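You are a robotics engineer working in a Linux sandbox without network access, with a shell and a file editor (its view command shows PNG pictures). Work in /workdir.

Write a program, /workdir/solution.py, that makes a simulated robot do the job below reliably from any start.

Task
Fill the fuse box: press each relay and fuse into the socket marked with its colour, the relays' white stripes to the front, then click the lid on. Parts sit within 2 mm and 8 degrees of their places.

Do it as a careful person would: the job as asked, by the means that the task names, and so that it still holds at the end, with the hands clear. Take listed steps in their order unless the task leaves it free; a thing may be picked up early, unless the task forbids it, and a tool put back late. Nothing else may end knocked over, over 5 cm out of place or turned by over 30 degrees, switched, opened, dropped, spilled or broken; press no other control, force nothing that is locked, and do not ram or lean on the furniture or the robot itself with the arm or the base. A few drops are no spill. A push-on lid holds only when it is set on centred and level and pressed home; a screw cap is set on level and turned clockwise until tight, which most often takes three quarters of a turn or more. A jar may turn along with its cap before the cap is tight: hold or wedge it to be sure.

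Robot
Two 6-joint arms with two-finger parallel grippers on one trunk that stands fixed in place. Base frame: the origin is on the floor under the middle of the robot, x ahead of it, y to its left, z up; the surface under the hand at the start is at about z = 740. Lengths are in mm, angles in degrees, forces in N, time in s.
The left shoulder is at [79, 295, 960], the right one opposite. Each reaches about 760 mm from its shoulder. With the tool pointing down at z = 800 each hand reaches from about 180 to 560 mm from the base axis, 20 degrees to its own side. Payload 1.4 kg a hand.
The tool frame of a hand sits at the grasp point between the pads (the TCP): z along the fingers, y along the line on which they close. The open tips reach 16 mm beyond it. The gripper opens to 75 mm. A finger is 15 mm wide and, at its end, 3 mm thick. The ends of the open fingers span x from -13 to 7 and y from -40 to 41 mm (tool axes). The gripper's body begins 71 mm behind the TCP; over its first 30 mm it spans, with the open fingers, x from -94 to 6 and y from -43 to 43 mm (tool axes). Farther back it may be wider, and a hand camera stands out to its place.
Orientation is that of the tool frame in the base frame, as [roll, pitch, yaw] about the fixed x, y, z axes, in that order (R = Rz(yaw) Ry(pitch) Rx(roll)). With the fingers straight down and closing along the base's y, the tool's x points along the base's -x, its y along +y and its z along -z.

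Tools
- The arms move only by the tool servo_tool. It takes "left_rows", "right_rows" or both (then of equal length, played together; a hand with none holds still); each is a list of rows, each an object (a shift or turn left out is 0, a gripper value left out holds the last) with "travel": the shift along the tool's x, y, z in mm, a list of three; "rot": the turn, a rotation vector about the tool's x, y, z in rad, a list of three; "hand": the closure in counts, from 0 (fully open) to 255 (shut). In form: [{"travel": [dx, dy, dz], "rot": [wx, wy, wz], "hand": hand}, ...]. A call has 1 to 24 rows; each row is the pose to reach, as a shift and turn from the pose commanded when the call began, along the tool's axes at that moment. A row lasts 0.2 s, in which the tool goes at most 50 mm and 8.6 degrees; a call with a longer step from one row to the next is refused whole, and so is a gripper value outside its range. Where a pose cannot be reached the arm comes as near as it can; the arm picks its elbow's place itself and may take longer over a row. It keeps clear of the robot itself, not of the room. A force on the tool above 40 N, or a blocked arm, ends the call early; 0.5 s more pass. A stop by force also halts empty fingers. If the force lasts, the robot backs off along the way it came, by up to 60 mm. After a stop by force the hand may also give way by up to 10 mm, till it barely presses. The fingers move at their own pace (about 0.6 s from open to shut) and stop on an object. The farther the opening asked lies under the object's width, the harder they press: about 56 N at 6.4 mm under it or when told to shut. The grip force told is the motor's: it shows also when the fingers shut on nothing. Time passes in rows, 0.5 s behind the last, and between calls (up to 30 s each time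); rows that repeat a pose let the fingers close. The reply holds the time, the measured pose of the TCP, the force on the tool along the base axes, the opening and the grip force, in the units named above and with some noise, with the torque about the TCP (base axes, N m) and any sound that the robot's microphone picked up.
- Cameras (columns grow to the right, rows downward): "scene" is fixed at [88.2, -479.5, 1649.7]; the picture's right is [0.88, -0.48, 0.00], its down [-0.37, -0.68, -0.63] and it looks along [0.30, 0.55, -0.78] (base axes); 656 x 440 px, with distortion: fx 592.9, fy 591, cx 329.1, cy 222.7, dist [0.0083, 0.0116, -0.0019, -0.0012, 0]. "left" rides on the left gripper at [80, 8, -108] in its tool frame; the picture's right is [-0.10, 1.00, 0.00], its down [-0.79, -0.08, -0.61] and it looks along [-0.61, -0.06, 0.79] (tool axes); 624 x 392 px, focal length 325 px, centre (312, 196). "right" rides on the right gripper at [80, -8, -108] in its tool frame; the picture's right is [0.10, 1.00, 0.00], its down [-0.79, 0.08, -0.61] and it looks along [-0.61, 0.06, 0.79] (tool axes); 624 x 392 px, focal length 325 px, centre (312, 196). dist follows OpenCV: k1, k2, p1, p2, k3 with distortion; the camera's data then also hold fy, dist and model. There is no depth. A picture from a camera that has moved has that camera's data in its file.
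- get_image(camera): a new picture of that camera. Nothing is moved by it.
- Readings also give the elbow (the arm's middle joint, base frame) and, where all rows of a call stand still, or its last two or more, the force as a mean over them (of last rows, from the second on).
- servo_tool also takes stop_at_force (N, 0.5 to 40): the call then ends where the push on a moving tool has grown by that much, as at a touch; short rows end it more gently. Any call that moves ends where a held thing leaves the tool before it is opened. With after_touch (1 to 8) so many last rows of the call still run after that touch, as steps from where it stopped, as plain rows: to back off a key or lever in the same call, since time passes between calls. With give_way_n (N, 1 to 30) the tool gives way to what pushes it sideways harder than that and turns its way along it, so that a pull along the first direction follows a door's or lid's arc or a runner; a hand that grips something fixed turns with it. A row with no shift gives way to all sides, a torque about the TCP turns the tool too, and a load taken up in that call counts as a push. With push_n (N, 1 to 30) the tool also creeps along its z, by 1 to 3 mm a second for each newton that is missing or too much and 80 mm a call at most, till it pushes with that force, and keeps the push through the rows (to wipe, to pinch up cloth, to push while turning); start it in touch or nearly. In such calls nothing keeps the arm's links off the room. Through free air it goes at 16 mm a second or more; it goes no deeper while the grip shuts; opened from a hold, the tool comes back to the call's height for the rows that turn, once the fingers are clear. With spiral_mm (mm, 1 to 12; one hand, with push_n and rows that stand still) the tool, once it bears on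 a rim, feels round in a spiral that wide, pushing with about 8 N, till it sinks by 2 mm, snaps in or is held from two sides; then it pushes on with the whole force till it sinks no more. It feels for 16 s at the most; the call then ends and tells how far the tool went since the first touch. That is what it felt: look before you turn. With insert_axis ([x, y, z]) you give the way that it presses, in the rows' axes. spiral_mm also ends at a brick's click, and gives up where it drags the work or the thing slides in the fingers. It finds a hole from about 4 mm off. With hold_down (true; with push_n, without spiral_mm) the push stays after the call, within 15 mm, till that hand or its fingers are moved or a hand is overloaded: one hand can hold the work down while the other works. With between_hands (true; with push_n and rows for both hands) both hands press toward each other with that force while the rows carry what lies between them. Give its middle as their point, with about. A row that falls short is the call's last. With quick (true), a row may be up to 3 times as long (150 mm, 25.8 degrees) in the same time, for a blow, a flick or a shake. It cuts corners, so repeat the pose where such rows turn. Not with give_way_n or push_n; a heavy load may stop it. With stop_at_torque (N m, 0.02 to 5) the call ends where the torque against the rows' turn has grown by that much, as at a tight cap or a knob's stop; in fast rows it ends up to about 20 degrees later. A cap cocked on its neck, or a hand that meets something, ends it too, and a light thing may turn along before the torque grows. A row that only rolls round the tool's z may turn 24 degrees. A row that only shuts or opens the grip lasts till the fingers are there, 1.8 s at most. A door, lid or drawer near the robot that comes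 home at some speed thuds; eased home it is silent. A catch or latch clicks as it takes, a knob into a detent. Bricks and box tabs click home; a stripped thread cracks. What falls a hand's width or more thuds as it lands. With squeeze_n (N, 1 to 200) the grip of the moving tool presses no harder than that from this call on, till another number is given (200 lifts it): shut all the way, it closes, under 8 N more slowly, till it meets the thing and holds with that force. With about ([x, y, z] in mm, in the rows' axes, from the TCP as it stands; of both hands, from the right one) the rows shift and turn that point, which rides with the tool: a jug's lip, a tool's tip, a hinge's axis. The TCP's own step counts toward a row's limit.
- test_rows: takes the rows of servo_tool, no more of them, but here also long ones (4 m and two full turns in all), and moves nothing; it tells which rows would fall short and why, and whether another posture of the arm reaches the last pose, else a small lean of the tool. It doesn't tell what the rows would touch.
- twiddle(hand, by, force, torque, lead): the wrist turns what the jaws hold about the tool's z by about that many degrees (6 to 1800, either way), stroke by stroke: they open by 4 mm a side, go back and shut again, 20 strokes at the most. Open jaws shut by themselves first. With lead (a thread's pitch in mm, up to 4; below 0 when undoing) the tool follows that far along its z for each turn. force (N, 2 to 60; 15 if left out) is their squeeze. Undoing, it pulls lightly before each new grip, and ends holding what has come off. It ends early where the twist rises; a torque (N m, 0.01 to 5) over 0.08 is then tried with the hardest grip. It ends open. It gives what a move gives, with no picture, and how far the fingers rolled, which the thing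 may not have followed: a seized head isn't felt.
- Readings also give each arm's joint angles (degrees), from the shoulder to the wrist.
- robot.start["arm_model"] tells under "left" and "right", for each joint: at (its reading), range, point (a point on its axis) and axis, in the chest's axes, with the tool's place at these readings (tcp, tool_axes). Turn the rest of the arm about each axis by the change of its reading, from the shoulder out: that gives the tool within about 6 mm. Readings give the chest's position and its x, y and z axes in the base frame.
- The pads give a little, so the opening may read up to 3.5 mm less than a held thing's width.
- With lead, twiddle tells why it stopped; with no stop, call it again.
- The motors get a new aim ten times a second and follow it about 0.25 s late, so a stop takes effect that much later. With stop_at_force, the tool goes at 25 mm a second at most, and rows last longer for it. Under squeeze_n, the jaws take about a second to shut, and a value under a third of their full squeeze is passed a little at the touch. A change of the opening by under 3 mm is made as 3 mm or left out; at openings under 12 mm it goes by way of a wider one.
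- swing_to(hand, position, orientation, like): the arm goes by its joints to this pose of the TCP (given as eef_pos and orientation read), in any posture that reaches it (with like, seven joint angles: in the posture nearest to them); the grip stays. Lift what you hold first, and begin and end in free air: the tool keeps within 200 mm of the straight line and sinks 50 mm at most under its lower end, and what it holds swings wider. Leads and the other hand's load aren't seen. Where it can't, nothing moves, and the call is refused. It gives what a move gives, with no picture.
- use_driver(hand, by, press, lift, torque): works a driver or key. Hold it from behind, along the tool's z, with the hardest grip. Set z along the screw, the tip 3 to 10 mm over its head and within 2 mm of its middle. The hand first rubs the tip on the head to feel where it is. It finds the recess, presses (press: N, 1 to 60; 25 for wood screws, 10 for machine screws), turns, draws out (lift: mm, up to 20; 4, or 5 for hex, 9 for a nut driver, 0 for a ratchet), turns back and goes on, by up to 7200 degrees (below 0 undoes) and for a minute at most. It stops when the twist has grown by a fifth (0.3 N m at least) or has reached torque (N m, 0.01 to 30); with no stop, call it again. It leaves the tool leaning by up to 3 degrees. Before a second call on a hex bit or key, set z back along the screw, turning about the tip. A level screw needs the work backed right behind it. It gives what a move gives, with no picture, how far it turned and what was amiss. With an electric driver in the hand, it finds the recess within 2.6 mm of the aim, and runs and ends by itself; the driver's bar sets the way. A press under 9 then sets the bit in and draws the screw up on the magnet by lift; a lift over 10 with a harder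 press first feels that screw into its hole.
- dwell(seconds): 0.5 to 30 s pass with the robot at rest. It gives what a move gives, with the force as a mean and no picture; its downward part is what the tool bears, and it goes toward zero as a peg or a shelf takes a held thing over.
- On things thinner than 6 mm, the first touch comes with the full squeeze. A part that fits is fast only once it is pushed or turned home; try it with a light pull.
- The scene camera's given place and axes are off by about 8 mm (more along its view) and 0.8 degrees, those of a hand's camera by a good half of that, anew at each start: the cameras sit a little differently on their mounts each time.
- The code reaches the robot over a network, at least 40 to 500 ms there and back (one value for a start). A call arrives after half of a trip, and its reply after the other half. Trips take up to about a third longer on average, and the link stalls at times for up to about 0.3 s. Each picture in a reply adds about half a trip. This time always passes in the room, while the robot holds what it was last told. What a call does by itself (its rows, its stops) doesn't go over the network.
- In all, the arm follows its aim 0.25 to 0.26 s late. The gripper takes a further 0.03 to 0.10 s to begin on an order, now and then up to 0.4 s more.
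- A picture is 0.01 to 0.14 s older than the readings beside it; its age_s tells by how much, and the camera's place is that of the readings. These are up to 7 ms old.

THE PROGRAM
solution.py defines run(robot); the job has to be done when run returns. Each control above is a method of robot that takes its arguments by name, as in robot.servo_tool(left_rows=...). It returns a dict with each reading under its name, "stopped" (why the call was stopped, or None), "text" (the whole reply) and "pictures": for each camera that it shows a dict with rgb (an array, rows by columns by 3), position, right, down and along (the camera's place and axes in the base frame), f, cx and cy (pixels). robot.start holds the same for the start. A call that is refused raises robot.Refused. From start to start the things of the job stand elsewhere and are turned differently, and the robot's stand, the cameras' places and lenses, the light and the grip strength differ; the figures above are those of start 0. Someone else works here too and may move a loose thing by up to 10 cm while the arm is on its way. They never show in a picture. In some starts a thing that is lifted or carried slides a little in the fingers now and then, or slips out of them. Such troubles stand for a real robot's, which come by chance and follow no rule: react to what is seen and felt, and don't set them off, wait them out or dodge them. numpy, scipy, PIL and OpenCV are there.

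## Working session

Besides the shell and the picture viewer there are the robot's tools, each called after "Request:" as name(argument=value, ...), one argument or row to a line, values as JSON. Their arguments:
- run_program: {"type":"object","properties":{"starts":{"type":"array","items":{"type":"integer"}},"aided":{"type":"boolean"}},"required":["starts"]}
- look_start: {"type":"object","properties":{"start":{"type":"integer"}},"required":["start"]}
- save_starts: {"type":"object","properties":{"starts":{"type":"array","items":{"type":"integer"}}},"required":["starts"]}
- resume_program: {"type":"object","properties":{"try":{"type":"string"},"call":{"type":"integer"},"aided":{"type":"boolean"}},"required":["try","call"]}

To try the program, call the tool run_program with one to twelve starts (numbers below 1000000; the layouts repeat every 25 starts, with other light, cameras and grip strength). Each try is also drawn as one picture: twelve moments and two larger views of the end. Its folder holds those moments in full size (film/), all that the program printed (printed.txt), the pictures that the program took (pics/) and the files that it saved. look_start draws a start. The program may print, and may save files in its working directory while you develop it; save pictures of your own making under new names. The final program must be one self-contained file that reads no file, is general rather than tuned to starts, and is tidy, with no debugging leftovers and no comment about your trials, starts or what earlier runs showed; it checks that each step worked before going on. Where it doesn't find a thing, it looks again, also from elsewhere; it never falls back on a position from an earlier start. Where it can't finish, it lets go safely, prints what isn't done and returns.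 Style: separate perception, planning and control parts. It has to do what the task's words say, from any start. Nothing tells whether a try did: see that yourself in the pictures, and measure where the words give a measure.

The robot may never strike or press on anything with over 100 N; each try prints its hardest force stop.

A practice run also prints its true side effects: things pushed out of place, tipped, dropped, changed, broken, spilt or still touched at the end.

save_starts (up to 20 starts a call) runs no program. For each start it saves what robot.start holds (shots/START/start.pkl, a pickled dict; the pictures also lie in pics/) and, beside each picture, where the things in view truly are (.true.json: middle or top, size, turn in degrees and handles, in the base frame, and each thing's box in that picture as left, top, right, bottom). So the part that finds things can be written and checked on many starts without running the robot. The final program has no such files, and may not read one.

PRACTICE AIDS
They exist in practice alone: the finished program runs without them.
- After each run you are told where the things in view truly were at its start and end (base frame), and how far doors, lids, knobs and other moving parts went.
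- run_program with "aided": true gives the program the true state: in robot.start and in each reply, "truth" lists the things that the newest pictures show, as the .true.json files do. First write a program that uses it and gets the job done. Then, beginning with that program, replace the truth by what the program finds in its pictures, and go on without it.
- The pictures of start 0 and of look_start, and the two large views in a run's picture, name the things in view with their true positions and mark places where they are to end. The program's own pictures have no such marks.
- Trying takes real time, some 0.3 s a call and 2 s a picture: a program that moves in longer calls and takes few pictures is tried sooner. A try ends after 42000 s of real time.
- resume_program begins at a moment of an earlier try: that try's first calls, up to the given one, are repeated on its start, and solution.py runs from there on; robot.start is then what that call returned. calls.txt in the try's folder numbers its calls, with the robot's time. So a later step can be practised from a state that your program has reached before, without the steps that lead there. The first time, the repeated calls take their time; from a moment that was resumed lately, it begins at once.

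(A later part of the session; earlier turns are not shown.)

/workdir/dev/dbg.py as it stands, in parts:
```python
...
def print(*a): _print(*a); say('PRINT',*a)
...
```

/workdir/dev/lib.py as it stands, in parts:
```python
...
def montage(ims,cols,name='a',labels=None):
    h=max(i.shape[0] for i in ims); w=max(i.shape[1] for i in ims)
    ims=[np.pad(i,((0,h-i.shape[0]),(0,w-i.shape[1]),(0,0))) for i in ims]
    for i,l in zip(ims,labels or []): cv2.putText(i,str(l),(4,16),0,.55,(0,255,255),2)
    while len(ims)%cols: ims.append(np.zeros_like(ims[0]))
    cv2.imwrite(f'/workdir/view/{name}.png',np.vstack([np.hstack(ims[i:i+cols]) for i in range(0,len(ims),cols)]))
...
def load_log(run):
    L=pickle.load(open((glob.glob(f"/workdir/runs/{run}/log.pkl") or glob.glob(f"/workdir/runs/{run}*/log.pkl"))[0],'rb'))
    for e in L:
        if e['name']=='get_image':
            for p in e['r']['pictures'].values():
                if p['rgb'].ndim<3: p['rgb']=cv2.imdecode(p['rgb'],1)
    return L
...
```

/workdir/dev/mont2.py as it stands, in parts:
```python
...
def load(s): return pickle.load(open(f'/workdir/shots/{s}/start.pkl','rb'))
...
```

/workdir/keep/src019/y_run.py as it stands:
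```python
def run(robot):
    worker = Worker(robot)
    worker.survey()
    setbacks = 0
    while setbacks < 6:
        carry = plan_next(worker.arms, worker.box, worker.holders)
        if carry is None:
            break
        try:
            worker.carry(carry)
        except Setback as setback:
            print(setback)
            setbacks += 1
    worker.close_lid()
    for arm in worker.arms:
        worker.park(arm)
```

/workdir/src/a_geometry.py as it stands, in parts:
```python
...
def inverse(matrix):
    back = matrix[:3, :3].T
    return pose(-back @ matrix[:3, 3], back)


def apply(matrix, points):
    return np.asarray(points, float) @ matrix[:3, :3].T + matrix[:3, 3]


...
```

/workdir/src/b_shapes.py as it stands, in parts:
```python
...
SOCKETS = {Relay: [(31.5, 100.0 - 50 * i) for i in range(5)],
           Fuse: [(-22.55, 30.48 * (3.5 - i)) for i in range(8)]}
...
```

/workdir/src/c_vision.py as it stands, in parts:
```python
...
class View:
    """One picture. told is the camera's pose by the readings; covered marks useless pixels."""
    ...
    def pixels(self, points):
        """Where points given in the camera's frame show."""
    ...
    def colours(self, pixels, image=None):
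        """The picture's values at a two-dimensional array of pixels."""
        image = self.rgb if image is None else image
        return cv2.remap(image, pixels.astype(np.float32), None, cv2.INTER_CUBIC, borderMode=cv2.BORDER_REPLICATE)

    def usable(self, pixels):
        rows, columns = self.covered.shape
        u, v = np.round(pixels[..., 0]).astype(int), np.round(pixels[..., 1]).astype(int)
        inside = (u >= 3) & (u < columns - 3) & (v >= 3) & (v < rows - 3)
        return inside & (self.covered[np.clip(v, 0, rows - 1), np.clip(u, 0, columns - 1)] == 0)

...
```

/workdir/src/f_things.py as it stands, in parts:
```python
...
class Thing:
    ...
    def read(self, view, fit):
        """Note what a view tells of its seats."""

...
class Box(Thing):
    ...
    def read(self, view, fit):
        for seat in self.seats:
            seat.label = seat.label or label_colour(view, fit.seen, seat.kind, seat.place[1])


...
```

```bash
cd /workdir; cat src/m_arm.py src/p_skills.py src/y_run.py
```

```text
# ======================================================================================
# Control: one arm with its gripper and camera
# ======================================================================================

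WRIST = np.array([-44.0, 0.0, -186.0])
FULL_GAP = 75.0
TRUNK_FRONT = 180.0


class Setback(Exception):
    """A step didn't work."""


def rows_between(first, second, pace, turn_pace):
    shift, turn = difference(first, second)
    return max(np.linalg.norm(shift) / pace, np.linalg.norm(turn) / turn_pace, 1e-6)


class Linkage:
    """The arm's joints, to tell which poses it reaches."""
    JOINTS, ELBOW = [0, 1, 3, 4, 5, 6], 2

    def __init__(self, start, side):
        model, chest = start["arm_model"][side], np.array(start["chest position"])
        self.rest, self.limits = np.array(model["at"])[self.JOINTS], np.array(model["range"])[self.JOINTS]
        self.points, self.axes = np.array(model["point"])[self.JOINTS] + chest, unit(np.array(model["axis"])[self.JOINTS])
        self.tool = pose(model["tcp"] + chest, Rotation.from_matrix(np.array(model["tool_axes"]).T).as_matrix())

    def forward(self, angles):
        """The tool's pose and how it changes with each joint."""
        chain, points, axes = np.eye(4), [], []
        turns = turn_about(self.axes * (angles - self.rest)[:, None])
        for point, axis, turn in zip(self.points, self.axes, turns):
            points.append(apply(chain, point))
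            axes.append(chain[:3, :3] @ axis)
            chain = chain @ pose(point - turn @ point, turn)
        tool = chain @ self.tool
        return tool, np.c_[np.radians(np.cross(axes, tool[:3, 3] - points)), axes].T

    def angles(self, goal):
        """Joint angles that reach a pose, or None."""
        angles, scale = self.rest.copy(), np.array([1, 1, 1, 3, 3, 3])
        for _ in range(30):
            tool, jacobian = self.forward(angles)
            error, jacobian = np.concatenate(difference(tool, goal)) * scale, jacobian * scale[:, None]
            if np.linalg.norm(error) < 0.05:
                return angles
            change = np.linalg.solve(jacobian.T @ jacobian + 0.01 * np.eye(6), jacobian.T @ error)
            angles += change * min(1, 25 / np.abs(change).max())
        return None

    def margin(self, goal):
        """Degrees left to the nearest joint limit at a pose; below 0 where it isn't reached.

        It counts less near full stretch, where the elbow's angle buys little reach, and near or far across the trunk.
        """
        angles = self.angles(goal)
        if angles is None:
            return -90.0
        bend = angles[self.ELBOW] - self.limits[self.ELBOW, 0]
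        ahead = min((x - TRUNK_FRONT for x, y, _ in apply(goal, HAND_CORNERS) if abs(y) < 440), default=90)
        across = -goal[1, 3] * np.sign(self.points[0, 1])
        return min(*(angles - self.limits[:, 0]), *(self.limits[:, 1] - angles),
                   bend ** 2 / 42, 3 * ahead, (230 - across) / 2)

    def sweep(self, first, second):
        """Poses on the joints' own way from one pose to another, none lower than these."""
        start, end = self.angles(first), self.angles(second)
        if start is None or end is None:
            return []
        poses = [self.forward(start + share * (end - start))[0] for share in np.linspace(0, 1, 7)[1:-1]]
        return [at_height(tool, max(tool[2, 3], min(first[2, 3], second[2, 3]))) for tool in poses]


class Arm:
    """Poses here are believed ones: the readings, turned about the wrist by the sag seen in pictures."""

    def __init__(self, robot, side):
        self.robot, self.side = robot, side
        self.linkage = Linkage(robot.start, side)
        self.sag, self.load, self.clicked = 2.0 * Y, None, False
        self.take(robot.start)
        self.trim()
        picture = robot.start["pictures"][side]
        self.balance = colour_balance(picture)
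        view = View(picture, self.balance)
        self.told_mount, self.mount_fits = inverse(self.read) @ view.told, []
        self.calibrate(view)

    def calibrate(self, view):
        """Find the camera's place on the hand; the best of the first few pictures counts."""
        self.mount_fits.append(fit_fingers(view, self.told_mount, self.gap))
        self.mount = inverse(best_of(self.mount_fits).seen)

    def take(self, reply):
        self.reply = reply
        self.clicked |= any(word in str(reply.get("heard")) for word in ("snap", "click"))
        turn = Rotation.from_euler("xyz", reply[self.side + "_orientation"], degrees=True).as_matrix()
        self.read = pose(reply[self.side + "_eef_pos"], turn)
        self.gap, self.force = reply[self.side + "_finger_gap"], np.array(reply[self.side + "_ft_force"])

    def heading(self, tool):
        """The turn about the vertical from the base's x to the arm's plane."""
        out = apply(tool, WRIST) - self.linkage.points[0]
        return turn_about(Z * np.degrees(np.arctan2(out[1], out[0])))

    def sagged(self, tool, sign):
        wrist, turn = apply(tool, WRIST), turn_about(sign * self.heading(tool) @ self.sag)
        return pose(wrist - turn @ wrist, turn) @ tool

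    @property
    def tool(self):
        return self.sagged(self.read, 1)

    @property
    def goal(self):
        return self.sagged(self.aim, 1)

    @property
    def camera(self):
        return self.tool @ self.mount

    def margin(self, goal):
        return self.linkage.margin(self.sagged(goal, -1))

    def level_by(self, seen):
        """Learn the sag from the seen pose of a thing that is known to be level."""
        for _ in range(2):
            up = (self.camera @ seen)[:3, 2]
            self.sag += self.heading(self.read).T @ np.degrees(np.cross(up, Z))

    def look(self):
        """A view from the hand, with the hand and its load masked."""
        view = View(self.robot.get_image(camera=self.side)["pictures"][self.side], self.balance)
        if len(self.mount_fits) < 4 and self.gap > FULL_GAP - 2:
            self.calibrate(view)
        cover_hand(view, self.mount, self.gap)
        if self.load:
            self.load.track(self, view)
        return view

    def trim(self):
        """Take the command's present lead over the readings as the one to keep."""
        self.aim = self.read

    def play(self, goals, gap=None, **options):
        """Go through poses, a row each, or more where one would be too long; true if nothing stopped the arm."""
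        corners, poses = [self.aim] + [self.sagged(goal, -1) for goal in goals], []
        for last, corner in zip(corners, corners[1:]):
            count = int(rows_between(last, corner, 48, 8.2)) + 1
            poses += [between(last, corner, (row + 1) / count) for row in range(count)]
        for first in range(0, len(poses), 24):
            steps = [inverse(self.aim) @ row for row in poses[first:first + 24]]
            rows = [{"travel": step[:3, 3].tolist(), "rot": np.radians(turn_vector(step)).tolist()} for step in steps]
            if gap is not None:
                for row in rows:
                    row["hand"] = int(round(np.clip(254 * (1 - gap / FULL_GAP), 0, 255))) if gap else 255
            self.take(self.robot.servo_tool(**{self.side + "_rows": rows}, **options))
            self.aim = self.aim @ steps[-1]
            stopped = self.reply["stopped"] or "out of reach" in self.reply["text"]
            if stopped:
                self.trim()
            if self.load and (self.gap < self.load.width - 4 or "left the tool" in str(stopped)):
                lost, self.load = self.load, None
                raise Setback(f"the {lost.name} slipped out of the fingers")
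            if stopped:
                return False
        return True

    def move(self, *goals, pace=35.0, gap=None, settle=1, **options):
        """Go in straight lines through the goals, at most pace mm a row, and ease into the last."""
        corners = [self.goal, *goals]
        lengths = [rows_between(last, corner, pace, 6.5) for last, corner in zip(corners, corners[1:])]
        marks = np.r_[0, np.cumsum(lengths)]
        count = int(np.ceil(marks[-1])) + 2
        speeds = np.minimum(np.minimum(0.5 * np.arange(1, count + 1), 0.25 * 2.0 ** np.arange(count)[::-1]), 1)
        poses = []
        for way in np.cumsum(speeds) / speeds.sum() * marks[-1]:
            leg = min(np.searchsorted(marks, way), len(lengths)) - 1
            poses.append(between(corners[leg], corners[leg + 1], (way - marks[leg]) / lengths[leg]))
        return self.play(poses + poses[-1:] * settle, gap, **options)

    def grip(self, gap, **options):
        return self.play([self.goal] * 2, gap, **options)


# ======================================================================================
# Control: the steps of the job
# ======================================================================================

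ENTRY_TILT, ENTRY_DRAW = 11.0, 7.0
ENTRY_OFFSETS = [(2, 0), (2, 0), (3.5, 0), (0.5, 0), (2, 1), (2, -1), (3.5, 0), (2, 2), (2, -2), (5, 0), (-1, 0), (2, 0)]
LID_HOME = pose((-1, 0, 35.8))
LID_LEANS = (26, 30, 34, 38, 42, 46)


class Worker:
    def __init__(self, robot):
        self.arms = [Arm(robot, "left"), Arm(robot, "right")]
        self.box, self.holders, self.lid = Box(), [Holder(Relay), Holder(Fuse)], Lid()

    # Moving and looking

    def travel(self, arm, goal, gap=None, height=TRAVEL_Z):
        """Rise, cross over everything and come down to the goal, with the other hand out of the way."""
        for other in self.arms:
            if other is not arm and abs(other.goal[1, 3] - goal[1, 3]) < 330:
                self.park(other)
        shift, turn = difference(arm.goal, goal)
        up, over = (at_height(tool, max(tool[2, 3], height)) for tool in (arm.goal, goal))
        if np.linalg.norm(turn) > 50:
            way = [up, *arm.linkage.sweep(up, over), over]
        else:
            way = [up, over] if np.linalg.norm(shift[:2]) > 12 or np.linalg.norm(turn) > 15 else []
        if not arm.move(*way, goal, gap=gap) and np.linalg.norm((arm.tool - goal)[:3, 3]) > 15:
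            raise Setback(f"the {arm.side} hand was stopped on its way")

    def park(self, arm):
        rest = hand_pose((340, 430 if arm.side == "left" else -430, 930), 0, 10)
        up = at_height(arm.goal, max(arm.goal[2, 3], TRAVEL_Z))
        arm.move(up, *arm.linkage.sweep(up, rest), rest)

    def find(self, thing, arms=None, whole=True):
        """Look for a thing from one place after another, till it is found and, if wanted, read in whole."""
        for arm in arms or sorted(self.arms, key=lambda arm: (arm.side == "left") == (thing.latest[1, 3] < 0)):
            found, targets = False, search_targets(arm, thing.pose(arm)[:3, 3])
            while targets:
                target = targets.pop(0)
                tool = viewpoint(arm, target)
                if tool is None:
                    continue
                self.travel(arm, tool, gap=None if arm.load else FULL_GAP)
                view = arm.look()
                fit = thing.sight(arm, view, span=160 + np.linalg.norm(target - thing.pose(arm)[:3, 3]))
                if fit:
                    thing.read(view, fit)
                    if thing.known or not whole:
                        return
                    if not found:
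                        found, targets = True, search_targets(arm, thing.pose(arm)[:3, 3])
        raise Setback(f"the {thing.name} wasn't found")

    def survey(self):
        """Find and read whatever isn't known yet, or no longer."""
        for arm in self.arms:
            if arm.side not in self.box.sightings:
                self.find(self.box, [arm], whole=False)
        for thing in (self.box, *self.holders):
            if not thing.known:
                self.find(thing)

    # Taking hold and letting go

    def take(self, arm, thing, local, grasp, width):
        """Close in on something that sits in a thing, looking twice on the way, and grip it.

        Gives its pose in the tool frame, or None where the fingers missed it.
        """
        thing.attend(arm)
        for height in (60, 26):
            before = thing.pose(arm) @ local @ grasp
            self.travel(arm, shifted(before, Z * height), gap=min(width + 16, FULL_GAP))
            if not thing.sight(arm, arm.look()):
                self.find(thing, [arm], whole=False)
                raise Setback(f"the {thing.name} wasn't where it had been")
            arm.trim()
            if np.linalg.norm((thing.pose(arm) @ local @ grasp - before)[:3, 3]) > height / 2.5:
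                raise Setback(f"the {thing.name} has moved")
        goal = thing.pose(arm) @ local @ grasp
        if arm.move(goal, pace=12) and arm.tool[2, 3] - goal[2, 3] < 6:
            arm.grip(0)
            if abs(arm.gap - width + 1) < 3:
                return inverse(arm.tool) @ thing.pose(arm) @ local
        self.let_go(arm, width)
        return None

    def let_go(self, arm, width):
        arm.load = None
        arm.grip(min(width + 15, FULL_GAP))
        arm.move(shifted(arm.goal, Z * 45), pace=14)

    def set_down(self, arm, place, height=TRAVEL_Z):
        """Lower the load till it bears on the bench at a place, and let go."""
        tool = arm.load.tool_for(place)
        self.travel(arm, shifted(tool, Z * 20), height=height)
        arm.move(shifted(tool, -Z * 4), pace=5)
        self.let_go(arm, arm.load.width)

    # Working at the box

    def line_up(self, arm):
        """See the load and the box in one picture, so that the next move sets one right to the other."""
        if not self.box.sight(arm, arm.look(), span=40):
            raise Setback("the fuse box doesn't show")
        arm.trim()

    def held_in_box(self, arm):
        """The load's pose in the box's frame, while it bears on the box."""
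        fit = self.box.fit(arm, arm.look(), span=0)
        return inverse(fit.seen) @ inverse(arm.mount) @ arm.load.grip if fit else None

    def press(self, arm, travel):
        """Push straight down, harder and harder, on something that is travel short of home, till it clicks."""
        home = shifted(arm.goal, Z * (arm.tool[2, 3] - arm.goal[2, 3] - travel))
        for depth in range(12, 48, 5):
            if arm.clicked or not arm.move(shifted(home, -Z * depth), pace=4, settle=0) or arm.force[2] > 33:
                break
        arm.move(home, pace=8, settle=0)
        return arm.clicked

    # Relays and fuses

    def try_entry(self, arm, socket, offset, lead):
        """Set the front pins down behind their holes, then draw them in while the part comes upright.

        lead is how far the command runs ahead of the part during the draw. Gives the part's pose in the socket.
        """
        toe = pose((-0.4 * socket.kind.length, 0, -socket.kind.pins))

        def tool(depth, drawn, slant):
            shift = toe[:3, 3] * X + (*(offset + drawn * lead), -depth)
            return arm.load.tool_for(socket.pose(arm, 0) @ pose(shift, turn_about(-Y * slant * ENTRY_TILT)) @ inverse(toe))

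        arm.move(tool(-20, 0, 1), tool(-8, 0, 1), pace=8)
        self.line_up(arm)
        arm.clicked = False
        shares = (0.2, 0.4, 0.6, 0.8, 1, 1)
        arm.play([tool(depth, 0, 1) for depth in (-6, -4, -2, 0, 1, 1.5)] + [tool(2, share, 1) for share in shares]
                 + [tool(2.5 + 2.5 * share, 1 - 0.55 * share ** 2, 1 - 1.125 * share) for share in shares]
                 + [tool(6, 0.35, 0)] * 2)
        place = self.held_in_box(arm)
        return place if place is None else inverse(socket.local(0)) @ place

    def insert(self, arm, socket, home):
        """Get the held part's pins into a socket; if it is to go home, press it till it clicks, else draw it out again."""
        self.box.attend(arm)
        self.travel(arm, arm.load.tool_for(socket.pose(arm, socket.kind.pins + 26)))
        self.line_up(arm)
        # The arm is softest across its own plane, so a straight draw needs a sideways lead.
        heading = yaw_of(arm.heading(arm.tool))
        first = lead = -ENTRY_DRAW * np.array([1, np.tan(np.radians(heading - 12 * np.sign(heading)))])
        for offset in ENTRY_OFFSETS:
            place = self.try_entry(arm, socket, np.array(offset), lead)
            off, rise = (np.zeros(2), socket.kind.pins) if place is None else (place[:2, 3], place[2, 3])
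            pressing = home and arm.load.clearance > 1
            if rise < 9.8 or (pressing and rise < 10.7 and np.linalg.norm(off) < 1.3):
                socket.rise, socket.fast = rise, pressing and self.press(arm, rise)
                if socket.fast or not pressing:
                    return
            else:
                lead = np.clip(lead - 0.6 * off, first - 3, first + 3)
            arm.move(at_height(arm.goal, arm.load.tool_for(socket.pose(arm, socket.kind.pins + 6))[2, 3]), pace=5, settle=0)
        raise Setback(f"the {arm.load.name} doesn't go into the {socket}")

    def check_seat(self, arm, socket):
        """Measure how far the part in a socket stands above home; it is fast if it clicked and is down."""
        view = arm.look()
        fit = self.box.sight(arm, view, span=40, without=socket)
        part = fit and best_of(Fit(view, socket.kind.pieces(socket.holds), fit.seen @ socket.local(rise),
                                   (0.6, 0.6, 2, 1.5, 1.5, 1.5), reaches=(5, 3, 2)) for rise in (0, 4, LOOSE_RISE))
        if part and part.support > 0.55:
            socket.rise = max((inverse(fit.seen) @ part.seen)[2, 3], 0)
            socket.fast &= socket.rise < 4
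        if socket.fast:
            socket.rise = 0.0

    def seat(self, arm, socket, colour, home):
        self.insert(arm, socket, home)
        socket.holds = colour
        self.let_go(arm, arm.load.width)
        self.check_seat(arm, socket)

    def carry(self, carry):
        arm, source, socket = carry.arm, carry.source, carry.socket
        kind, colour = source.kind, source.holds
        grip = self.take(arm, source.thing, source.local(), grasp_of(kind, carry.lean), kind.width)
        source.holds, source.rise, source.fast = None, 0.0, False
        if grip is None:
            raise Setback(f"the fingers missed the {colour} {kind.name}")
        arm.load = Load(f"{colour} {kind.name}", kind.pieces(colour, close=True), kind.width, grip)
        arm.move(shifted(arm.goal, Z * 22), pace=9, settle=0)
        self.seat(arm, socket, colour, home=colour == socket.label)

    # The lid

    def close_lid(self):
        self.find(self.lid)
        height = self.box.latest[2, 3] + Relay.height + LID_HEIGHT + 35
        options = [(*choose_lean(arm, [self.lid.pose(arm), self.box.pose(arm) @ LID_HOME], lid_grasp, LID_LEANS, height), arm)
                   for arm in self.arms]
        lean, _, arm = max(options, key=lambda option: option[1])
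        grip = self.take(arm, self.lid, np.eye(4), lid_grasp(lean), HANDLE[1])
        if grip is None:
            raise Setback("the fingers missed the lid's handle")
        arm.load = Load("lid", lid_pieces(), HANDLE[1], grip)

        def tool(above):
            return arm.load.tool_for(shifted(self.box.pose(arm) @ LID_HOME, Z * above))

        rim = LID_HEIGHT - LID_HOME[2, 3]
        arm.move(shifted(arm.goal, Z * 20), pace=9, settle=0)
        self.box.attend(arm)
        self.travel(arm, tool(rim + 36), height=height)
        self.line_up(arm)
        for _ in range(4):
            arm.move(tool(rim + 8), pace=10)
            self.line_up(arm)
            arm.clicked = False
            arm.move(tool(0), pace=3)
            place = self.held_in_box(arm)
            centred = place is not None and np.abs((place - LID_HOME)[:3, 3]).max() < 5
            if (arm.clicked or centred) and self.press(arm, 1.5):
                self.lid.fast = True
                return self.let_go(arm, HANDLE[1])
        raise Setback("the lid doesn't click on")

    # The whole job

    def step(self):
        """Do the next thing that the job needs."""
        self.survey()
        carry = plan_next(self.arms, self.box, self.holders)
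        if carry:
            self.carry(carry)
        elif all(seat.done for seat in self.box.seats):
            self.close_lid()
        else:
            raise Setback("no part can be brought to the open sockets")


MOST_SETBACKS = 20


def run(robot):
    worker, setbacks = Worker(robot), 0
    while not worker.lid.fast and setbacks < MOST_SETBACKS:
        try:
            worker.step()
        except (Setback, robot.Refused) as setback:
            print("Setback:", setback)
            setbacks += 1
    for arm in worker.arms:
        worker.park(arm)
```

```bash
cd /workdir; cat dev/dbg.py dev/dig.py dev/lib.py dev/z_drop.py dev/t40.py dev/t42.py dev/t51.py; ls runs | tail -30; ls dev
```

```text
# ---- dev instrumentation
import pickle, time, traceback
np.set_printoptions(suppress=True,precision=2,linewidth=200)
LOG=[]; RB=[None]
class Rec:
    def __init__(s,robot): s.r=robot; s.start=robot.start; s.Refused=robot.Refused; s.last=robot.start; s.truth=robot.start.get('truth'); s.n=0
    def __getattr__(s,name):
        def call(**kw):
            r=getattr(s.r,name)(**kw); s.n+=1
            q=r
            if name=='get_image':
                q=dict(r); q['pictures']={c:{**p,'rgb':cv2.imencode('.png',p['rgb'])[1]} for c,p in r['pictures'].items()}
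            LOG.append(dict(name=name,kw=kw,r=q,last=s.last,n=s.n))
            if name=='get_image': s.truth=r.get('truth')
            elif name!='test_rows':
                s.last=r
                x=[l for l in r['text'].split('\n') if not l.startswith(('left_','right_','chest','time_s','left joints','right joints','stops so'))]
                if x: say('REPLY',x)
            return r
        return call
def P6(T): return np.r_[T[:3,3],turn_vector(T)]
TRACE=open('trace.txt','w')
_print=print
def say(*a): _print(f'[{RB[0].n} {RB[0].last["time_s"]:.0f}s]',*a,flush=True,file=TRACE)
def print(*a): _print(*a); say('PRINT',*a)
def hook(owner,name,after=None,before=None):
    isdict=isinstance(owner,dict); old=owner[name] if isdict else getattr(owner,name)
    def new(*a,**k):
        if before: before(*a,**k)
        r=old(*a,**k)
        if after: after(r,*a,**k)
        return r
    if isdict: owner[name]=new
    else: setattr(owner,name,new)
def mark(**k):
    if LOG: LOG[-1].setdefault('marks',[]).append(k)
def _sight(f,t,arm,view,**k):
    say('  see',t.name,arm.side,*((P6(t.latest),'sup %.2f'%f.support,f.count,'sag',arm.sag[:2]) if f else ('NONE',)))
    mark(what='sight',name=t.name,seen=f and f.seen,mount=arm.mount,camera=arm.camera,gap=arm.gap,seats=[(s.holds,s.rise) for s in t.seats])
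hook(Thing,'sight',_sight)
def _track(f,l,arm,view):
    say('  held',P6(inverse(l.first)@l.grip),'sup %.2f'%f.support,f.count)
    mark(what='track',first=l.first,grip=l.grip,mount=arm.mount,colour=l.pieces[0].colour,width=l.width)
hook(Load,'track',_track)
hook(Arm,'calibrate',lambda r,a,v: say('  mount',a.side,P6(inverse(a.told_mount)@inverse(a.mount_fits[-1].seen))[:3],'%.2f'%a.mount_fits[-1].support))
hook(Worker,'find',lambda r,w,t,*a,**k: say('FOUND',t.name,[s.label or s.holds for s in t.seats]))
hook(Worker,'carry',before=lambda w,c: say('CARRY',c.arm.side,c.source.holds,'from',c.source.thing.name,c.source.place,'to',c.socket,'lean',c.lean,'room %.0f'%c.room))
hook(Worker,'held_in_box',lambda r,w,a: say('  inbox',None if r is None else P6(r),'F',a.force,'lead',(a.aim-a.read)[:3,3]))
hook(Worker,'take',lambda r,w,a,t,lo,g,*x,**k: say('  took',None if r is None else P6(g@r),'gap',a.gap))
hook(Worker,'press',lambda r,w,a,h: say('  pressed',r,[(e['n'],e['r'][a.side+'_ft_force'][2]) for e in LOG[-8:] if e['name']=='servo_tool']))
hook(Worker,'check_seat',lambda r,w,a,s: say('  seat',s,s.holds,'rise %.1f'%s.rise,s.fast))
hook(Worker,'try_entry',lambda r,w,a,s,o,l: say('ENTRY',s.kind.name,a.side,o,l,None if r is None else P6(r)))
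_run=run
def run(robot):
    RB[0]=Rec(robot); t0=time.process_time()
    try: _run(RB[0])
    except Exception: say('CRASH',traceback.format_exc()); _print('CRASH')
    finally:
        say('END cpu %.0f'%(time.process_time()-t0),'pictures',sum(e['name']=='get_image' for e in LOG))
        pickle.dump(LOG,open('log.pkl','wb'))
import sys,re,glob
for d in sorted(sum((glob.glob(f'/workdir/runs/{a}*') for a in sys.argv[1:]),[])):
    print('=====',d); n=0; tries=[]; k=0; prev=None
    for l in open(d+'/trace.txt'):
        l=l.rstrip(); body=re.sub(r'^\[\d+ \d+s\] *','',l)
        nums=lambda: [float(x) for x in re.findall(r'-?\d+\.?\d*(?:e-?\d+)?',body)]
        show=False
        if body.startswith('CARRY'):
            if k: tries.append(k)
            k=0; last=l
        elif body.startswith('ENTRY'): k+=1
        elif body.startswith('inbox'): show='None' in body
        elif body.startswith('held'):
            v=nums(); show=abs(v[2])>3 or abs(v[4])>4.5 or abs(v[0])>3.5 or v[6]<0.6
        elif body.startswith('see'): show='NONE' in body or float(body.split('sup ')[1][:4])<0.7
        elif body.startswith('seat'): 
            w=body.split(); r=float(w[-2]); show= w[-1]!='True' and not (6<r<10.5 and body.split('(')[1].split(')')[0]!=w[-4])
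        elif body.startswith('pressed'): show='True' not in body
        elif body.startswith('REPLY'): show=body!="REPLY ['heard: snap']"
        elif body.startswith('took'): v=nums(); show='None' in body or max(map(abs,v[:3]))>2.6
        elif body.startswith('mount'): show=False
        elif body.startswith('FOUND'): show=not any(x in body for x in ("['grey', 'black', 'purple', 'black', 'grey', 'orange', 'yellow', 'blue', 'green', 'red', 'yellow', 'orange', 'green']","['grey', 'grey', 'black', 'purple', 'black']","['yellow', 'yellow', 'green', 'green', 'orange', 'orange', 'red', 'blue']","lid []"))
        else: show=True
        if show and body!=prev: print(l[:230]); prev=body
    print('entries',tries+[k])
import glob, pickle, json, sys, time, os
for _f in sorted(glob.glob('/workdir/src/[a-y]_*.py')): exec(compile(open(_f).read(),_f,'exec'))
np.set_printoptions(suppress=True,precision=2,linewidth=200)
def start(s): return pickle.load(open(f'/workdir/shots/{s}/start.pkl','rb'))
def truth(s):
    d={}
    for c in ['scene','left','right']:
        for t in json.load(open(f'/workdir/shots/{s}/pics/000_{c}.true.json'))['things']: d[(t['name'],tuple(t['centre']))]=t
    return list(d.values())
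def overlay(view,fits,sc=2,crop=None,gamma=1):
    im=(255*(np.clip(view.rgb,0,255)/255)**gamma).astype(np.uint8)[:,:,::-1].copy()
    im=cv2.resize(im,None,fx=sc,fy=sc,interpolation=cv2.INTER_CUBIC)
    cov=cv2.resize(view.covered,None,fx=sc,fy=sc,interpolation=cv2.INTER_NEAREST)
    cs,_=cv2.findContours(cov,cv2.RETR_LIST,cv2.CHAIN_APPROX_NONE); cv2.drawContours(im,cs,-1,(255,128,0),1)
    for f in fits:
        if f is None or not f.count: continue
        px=view.pixels(apply(f.seen,f.edges.points))
        for p,ok in zip(px,f.found):
            cv2.circle(im,tuple(np.round(((p+.5)*sc-.5)*16).astype(int).tolist()),int(16*max(.7,sc/4)),(0,255,0) if ok else (0,0,255),-1,cv2.LINE_AA,4)
    if crop: im=im[crop[1]*sc:crop[3]*sc,crop[0]*sc:crop[2]*sc]
    return im
def montage(ims,cols,name='a',labels=None):
    h=max(i.shape[0] for i in ims); w=max(i.shape[1] for i in ims)
    ims=[np.pad(i,((0,h-i.shape[0]),(0,w-i.shape[1]),(0,0))) for i in ims]
    for i,l in zip(ims,labels or []): cv2.putText(i,str(l),(4,16),0,.55,(0,255,255),2)
    while len(ims)%cols: ims.append(np.zeros_like(ims[0]))
    cv2.imwrite(f'/workdir/view/{name}.png',np.vstack([np.hstack(ims[i:i+cols]) for i in range(0,len(ims),cols)]))
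def readpose(r,side): return pose(r[side+'_eef_pos'],Rotation.from_euler('xyz',r[side+'_orientation'],degrees=True).as_matrix())
COL={Relay:['grey','grey','black','purple','black'],Fuse:['yellow','yellow','green','green','orange','orange','red','blue']}
def mounts(S):
    M={};B={}
    for side in ('left','right'):
        B[side]=colour_balance(S['pictures'][side])
        v=View(S['pictures'][side],B[side]); nom=inverse(readpose(S,side))@v.told
        M[side]=inverse(fit_fingers(v,nom,75).seen)
    return M,B
def load_log(run):
    L=pickle.load(open((glob.glob(f"/workdir/runs/{run}/log.pkl") or glob.glob(f"/workdir/runs/{run}*/log.pkl"))[0],'rb'))
    for e in L:
        if e['name']=='get_image':
            for p in e['r']['pictures'].values():
                if p['rgb'].ndim<3: p['rgb']=cv2.imdecode(p['rgb'],1)
    return L
class FakeRobot:
    def __init__(s,S): s.start=S
def P6(T): return np.r_[T[:3,3],turn_vector(T)]

# experiment: drop parts on purpose and photograph them
import random
def _true(name_part):
    return [t for t in RB[0].truth if name_part in t['name']]
def _run(robot):
    w=Worker(robot); w.survey(); rng=random.Random(int(robot.start['left_eef_pos'][0]*10)); n=0
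    for h in w.holders:
        arm=w.arms[h.kind is Fuse]
        for seat in h.seats[:5] if h.kind is Relay else h.seats[1::2]+h.seats[:1]:
            if not seat.holds: continue
            try:
                kind,colour=seat.kind,seat.holds
                lean,room=choose_lean(arm,[seat.pose(arm)],lambda l:grasp_of(kind,l))
                grip=w.take(arm,h,seat.local(),grasp_of(kind,lean),kind.width)
                seat.holds=None
                if grip is None: continue
                sg=1 if kind is Relay else -1
                for _ in range(50):
                    p=np.array([rng.uniform(340,540),w.box.latest[1,3]+sg*rng.uniform(-30,260),860]); goal=hand_pose(p,rng.uniform(-30,30),24)
                    if arm.margin(goal)>20: break
                w.travel(arm,goal)
                arm.play([shifted(goal,np.array([rng.uniform(-10,10),rng.uniform(-10,10),0])*k/4) for k in range(1,5)],gap=kind.width+6)
                say('DROP',colour,kind.name,p)
                target=np.array([p[0],p[1],750.])
                for d,sw in ((300,0),(200,-25),(200,25)):
                    tool=viewpoint(arm,target+np.array([rng.uniform(-8,8),rng.uniform(-8,8),0]),d,sw); n+=1
                    if tool is None: say('no viewpoint',d,target); continue
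                    w.travel(arm,tool,gap=75); v=arm.look()
                    mark(what='stray',camera=arm.camera,mount=arm.mount,gap=arm.gap,balance=arm.balance,d=d,name=f'{colour} {kind.name}',side=arm.side,
                         things=[(t.name,t.pose(arm),[(s.holds,s.rise) for s in t.seats]) for t in (w.box,*w.holders)])
                    c=[t for t in _true(f'{colour} {kind.name}') if t['tilt']>20 or t['centre'][2]<763 or t['centre'][2]>770]
                    if c:
                        t=min(c,key=lambda t:np.linalg.norm(np.array(t['centre'])-target)); target=np.array(t['centre']); say('  true',t)
            except Setback as e: print(e)
# plan whole jobs offline from true poses
exec(open('/workdir/dev/lib.py').read())
def world(s):
    S=start(s); arms=[Arm(FakeRobot(S),side) for side in ('left','right')]
    box=Box(); hs=[Holder(Relay),Holder(Fuse)]; lid=Lid()
    P=pickle.load(open('/workdir/dev/layouts.pkl','rb'))[s%25]
    box.latest=P['box']; lid.latest=P['lid']
    for seat,l in zip(box.seats,'grey black purple black grey orange yellow blue green red yellow orange green'.split()): seat.label=l
    for h in hs:
        h.latest=P[h.name]
        for seat,c in zip(h.seats,P[h.name+' holds']): seat.holds=c
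    return arms,box,hs,lid
exec(open('/workdir/dev/t40.py').read())
for s in range(25):
    arms,box,hs,lid=world(s); n=0; rooms=[]; t=time.time(); txt=''
    while n<40:
        c=plan_next(arms,box,hs)
        if not c: break
        col=c.source.holds; c.source.holds=None; c.socket.holds=col; c.socket.fast=col==c.socket.label; n+=1; rooms.append(c.room)
        txt+=' %s%d/%d'%(c.arm.side[0],c.lean,c.room)
    print(s,'y %.0f'%box.latest[1,3],n,'done',sum(x.done for x in box.seats),'min room %.0f'%min(rooms),'%.1fs'%(time.time()-t),txt)
exec(open('/workdir/dev/lib.py').read())
out=[]
for s in (2,8,10,17,20,4):
    for e in load_log(f'022_start{s}'):
        for m in e.get('marks',[]):
            if m['what']=='stray':
                out.append(dict(s=s,n=e['n'],m=m,p=e['r']['pictures'][m['side']],truth=e['r']['truth']))
pickle.dump(out,open('/workdir/dev/strays.pkl','wb')); print(len(out))
ims=[];lab=[]
for o in out:
    m=o['m']
    if m['d']!=200: continue
    v=View(o['p'],m['balance'])
    c=[t for t in o['truth'] if t['name']==m['name'] and (t['tilt']>20 or not 763<t['centre'][2]<770)]
    if not c: continue
    t=min(c,key=lambda t:np.linalg.norm(apply(inverse(m['camera']),t['centre'])[:2])); q=apply(inverse(m['camera']),t['centre']); px=v.pixels(q); r=int(45*325/q[2])
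    if (o['s'],t['name'],t['centre'][0]//6) in lab or not v.usable(px): continue
    im=cv2.getRectSubPix(o['p']['rgb'][:,:,::-1].copy(),(2*r,2*r),tuple(px)); im=cv2.resize(im,(170,170),interpolation=cv2.INTER_CUBIC)
    cv2.putText(im,f"{o['s']}/{o['n']} t{t['tilt']}",(2,12),0,.42,(0,255,255),1); ims.append(im); lab.append((o['s'],t['name'],t['centre'][0]//6))
montage(ims,8); print(len(ims))
018_start14
018_start17
018_start8
018_start9
019_start12
019_start13
019_start15
019_start18
019_start19
019_start9
020_start10
020_start13
020_start16
020_start3
020_start5
020_start6
020_start8
020_start9
021_start1
021_start12
021_start18
021_start20
021_start4
021_start8
022_start10
022_start17
022_start2
022_start20
022_start4
022_start8
bundle.py
dbg.py
dig.py
e1.py
e2.py
e3.py
ent.py
ent2.py
head.py
kin.py
layouts.pkl
lib.py
lying.pkl
map.pkl
mk.sh
mm.py
mont.py
mont2.py
strays.pkl
strays21.pkl
t1.py
t10.py
t11.py
t12.py
t13.py
t14.py
t15.py
t16.py
t17.py
t18.py
t19.py
t2.py
t20.py
t21.py
t22.py
t23.py
t24.py
t25.py
t26.py
t27.py
t28.py
t29.py
t3.py
t30.py
t31.py
t32.py
t33.py
t34.py
t35.py
t36.py
t37.py
t38.py
t39.py
t4.py
t40.py
t41.py
t42.py
t43.py
t44.py
t45.py
t46.py
t47.py
t48.py
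t49.py
t5.py
t50.py
t51.py
t6.py
t7.py
t8.py
t9.py
var.py
x0.py
x1.py
x1h.py
x2.py
x3.py
x4.py
x5.py
z_drop.py
z_ent.py
z_push.py
```

```bash
cd /workdir; cat > dev/t52.py <<'E'
exec(open('/workdir/dev/lib.py').read())
L=load_log('020_start9'); ims=[]
for e in L:
    for m in e.get('marks',[]):
        if m['what']=='sight' and 'holder' in m['name'] and m['seen'] is not None and e['name']=='get_image':
            n=sum(1 for h,r in m['seats'] if h)
            if n<=2 and m['seen'][2,3]<190:
                p=list(e['r']['pictures'].values())[0]
                ims.append((m['name'],p['rgb'][:,:,::-1].copy()))
print([n for n,_ in ims])
sel=[[i for n,i in ims if n==k][-1] for k in ('fuse holder','relay holder')]
montage(sel,2)
E
python dev/t52.py; python - <<'E'
import json
d=json.load(open('/workdir/shots/4/pics/000_scene.true.json'))
for t in d['things']: print(t)
E
```

```text
['relay holder', 'relay holder', 'relay holder', 'fuse holder', 'fuse holder', 'fuse holder']
{'name': 'grey relay', 'centre': [316.0, 321.0, 767.0], 'size': [28.0, 28.0, 38.0], 'yaw': -73.0, 'tilt': 0, 'foot_top_z': [748.0, 786.0], 'box': [245, 219, 260, 235]}
{'name': 'black relay', 'centre': [334.0, 265.0, 767.0], 'size': [28.0, 28.0, 38.0], 'yaw': -73.0, 'tilt': 0, 'foot_top_z': [748.0, 786.0], 'box': [267, 224, 282, 241]}
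{'name': 'purple relay', 'centre': [363.0, 366.0, 767.0], 'size': [28.0, 28.0, 38.0], 'yaw': -73.0, 'tilt': 0, 'foot_top_z': [748.0, 786.0], 'box': [241, 196, 254, 211]}
{'name': 'black relay', 'centre': [380.0, 310.0, 767.0], 'size': [28.0, 28.0, 38.0], 'yaw': -73.0, 'tilt': 0, 'foot_top_z': [748.0, 786.0], 'box': [263, 203, 277, 217]}
{'name': 'grey relay', 'centre': [299.0, 376.0, 767.0], 'size': [28.0, 28.0, 38.0], 'yaw': -73.0, 'tilt': 0, 'foot_top_z': [748.0, 786.0], 'box': [223, 214, 237, 229]}
{'name': 'orange fuse', 'centre': [589.0, -62.0, 744.0], 'size': [9.0, 30.0, 34.0], 'yaw': -55.0, 'tilt': 90, 'foot_top_z': [740.0, 749.0], 'box': [429, 213, 445, 228]}
{'name': 'yellow fuse', 'centre': [292.0, -44.0, 765.0], 'size': [9.0, 30.0, 34.0], 'yaw': -59.0, 'tilt': 0, 'foot_top_z': [747.0, 782.0], 'box': [371, 303, 375, 317]}
{'name': 'blue fuse', 'centre': [413.0, -132.0, 765.0], 'size': [9.0, 30.0, 34.0], 'yaw': -59.0, 'tilt': 0, 'foot_top_z': [747.0, 782.0], 'box': [427, 281, 432, 295]}
{'name': 'green fuse', 'centre': [340.0, -123.0, 765.0], 'size': [9.0, 30.0, 34.0], 'yaw': -59.0, 'tilt': 0, 'foot_top_z': [747.0, 782.0], 'box': [409, 304, 414, 318]}
{'name': 'red fuse', 'centre': [389.0, -93.0, 765.0], 'size': [9.0, 30.0, 34.0], 'yaw': -59.0, 'tilt': 0, 'foot_top_z': [747.0, 782.0], 'box': [408, 280, 413, 295]}
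{'name': 'yellow fuse', 'centre': [316.0, -84.0, 765.0], 'size': [9.0, 30.0, 34.0], 'yaw': -59.0, 'tilt': 0, 'foot_top_z': [747.0, 782.0], 'box': [389, 304, 394, 317]}
{'name': 'orange fuse', 'centre': [366.0, -54.0, 765.0], 'size': [9.0, 30.0, 34.0], 'yaw': -59.0, 'tilt': 0, 'foot_top_z': [747.0, 782.0], 'box': [389, 280, 393, 294]}
{'name': 'green fuse', 'centre': [364.0, -162.0, 765.0], 'size': [9.0, 30.0, 34.0], 'yaw': -59.0, 'tilt': 0, 'foot_top_z': [747.0, 782.0], 'box': [428, 304, 433, 318]}
{'name': 'fuse box lid', 'centre': [590.0, 429.0, 773.0], 'size': [266.0, 126.0, 66.0], 'yaw': -82.0, 'tilt': 0, 'foot_top_z': [740.0, 806.0], 'box': [224, 92, 332, 170]}
{'name': 'relay holder', 'centre': [344.0, 329.0, 750.0], 'size': [160.0, 104.0, 20.0], 'yaw': -73.0, 'tilt': 0, 'foot_top_z': [740.0, 760.0], 'box': [221, 194, 292, 247]}
{'name': 'scrap tray', 'centre': [405.0, -670.0, 754.0], 'size': [130.0, 100.0, 28.0], 'yaw': -90.0, 'tilt': 0, 'foot_top_z': [740.0, 768.0], 'box': [602, 382, 662, 447]}
```

View /workdir/view/a.png

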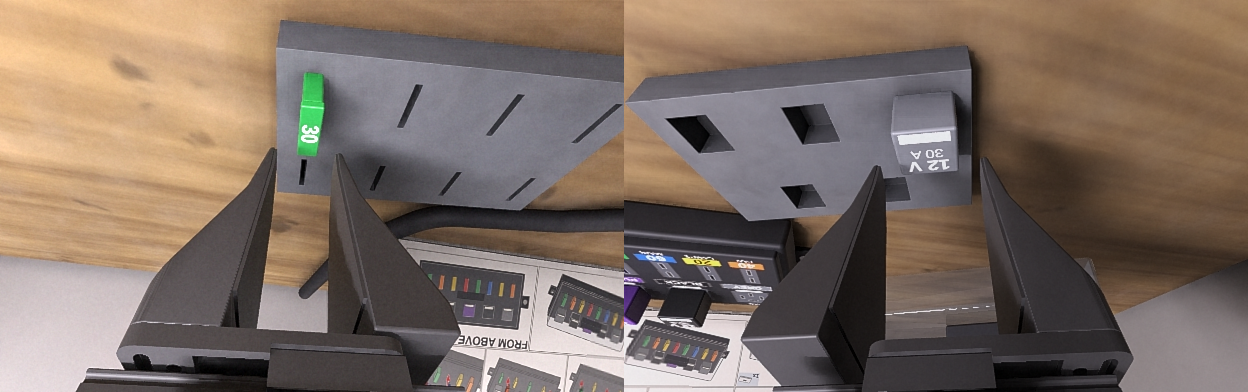

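```bash
cd /workdir; cat > dev/t53.py <<'E'
exec(open('/workdir/dev/lib.py').read())
out=pickle.load(open('/workdir/dev/strays.pkl','rb'))
ims=[];lab=[]
for o in out:
    m=o['m']
    if m['d']!=200 or 'relay' not in m['name']: continue
    v=View(o['p'],m['balance'])
    c=[t for t in o['truth'] if t['name']==m['name'] and (t['tilt']>20 or not 763<t['centre'][2]<770)]
    if not c: continue
    t=min(c,key=lambda t:np.linalg.norm(apply(inverse(m['camera']),t['centre'])[:2])); q=apply(inverse(m['camera']),t['centre']); px=v.pixels(q); r=int(36*325/q[2])
    if not v.usable(px): continue
    im=cv2.getRectSubPix(o['p']['rgb'][:,:,::-1].copy(),(2*r,2*r),tuple(px)); im=cv2.resize(im,(190,190),interpolation=cv2.INTER_CUBIC)
    cv2.putText(im,f"{o['s']}/{o['n']} t{t['tilt']}",(2,12),0,.42,(0,255,255),1); ims.append(im)
montage(ims[:40],8); print(len(ims))
E
python dev/t53.py
```

```text
52
```

View /workdir/view/a.png

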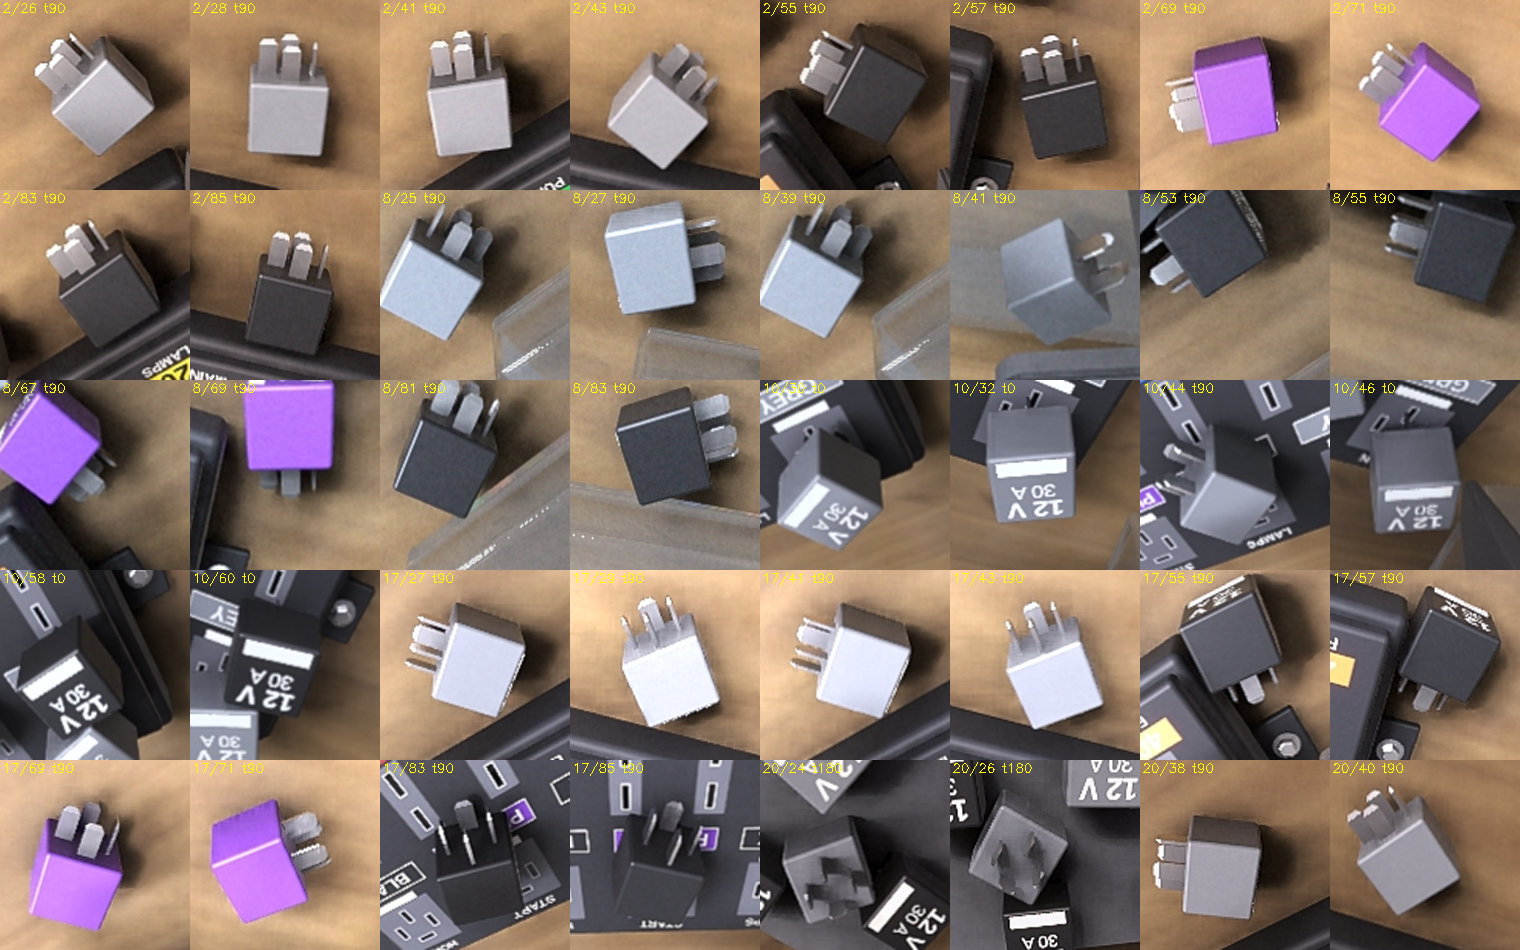

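```bash
cd /workdir; cat > dev/t54.py <<'E'
exec(open('/workdir/dev/lib.py').read())
L=load_log('020_start9'); best=None
for e in L:
    for m in e.get('marks',[]):
        if m['what']=='sight' and 'box' in m['name'] and m['seen'] is not None and e['name']=='get_image' and not any(h for h,r in m['seats']):
            p=list(e['r']['pictures'].values())[0]; v=View(p)
            for x,y in SOCKETS[Relay]:
                q=apply(m['seen'],(x,y,0)); px=v.pixels(q)
                if 60<px[0]<560 and 20<px[1]<110 and (best is None or q[2]<best[0]): best=(q[2],v,m['seen'],y)
d,v,seen,y=best; print(d,y)
g=np.dstack(np.meshgrid(np.arange(55,-45,-1/8),y+np.arange(30,-30,-1/8),[0.],indexing='ij'))
im=v.colours(v.pixels(apply(seen,g))).clip(0,255).astype(np.uint8)[:,:,::-1].copy()
for k in range(-15,16,5):
    r=int((55-31.5-k)*8); cv2.line(im,(0,r),(30,r),(0,255,255),1); cv2.putText(im,str(k),(32,r+4),0,.4,(0,255,255))
    c=int((30-k)*8); cv2.line(im,(c,0),(c,30),(0,255,255),1); cv2.putText(im,str(k),(c-8,44),0,.4,(0,255,255))
    r=int((55+22.55-k)*8); cv2.line(im,(0,r),(30,r),(0,255,255),1); cv2.putText(im,str(k),(32,r+4),0,.4,(0,255,255))
montage([im],1)
E
python dev/t54.py
```

```text
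132.243199114354 -100.0
```

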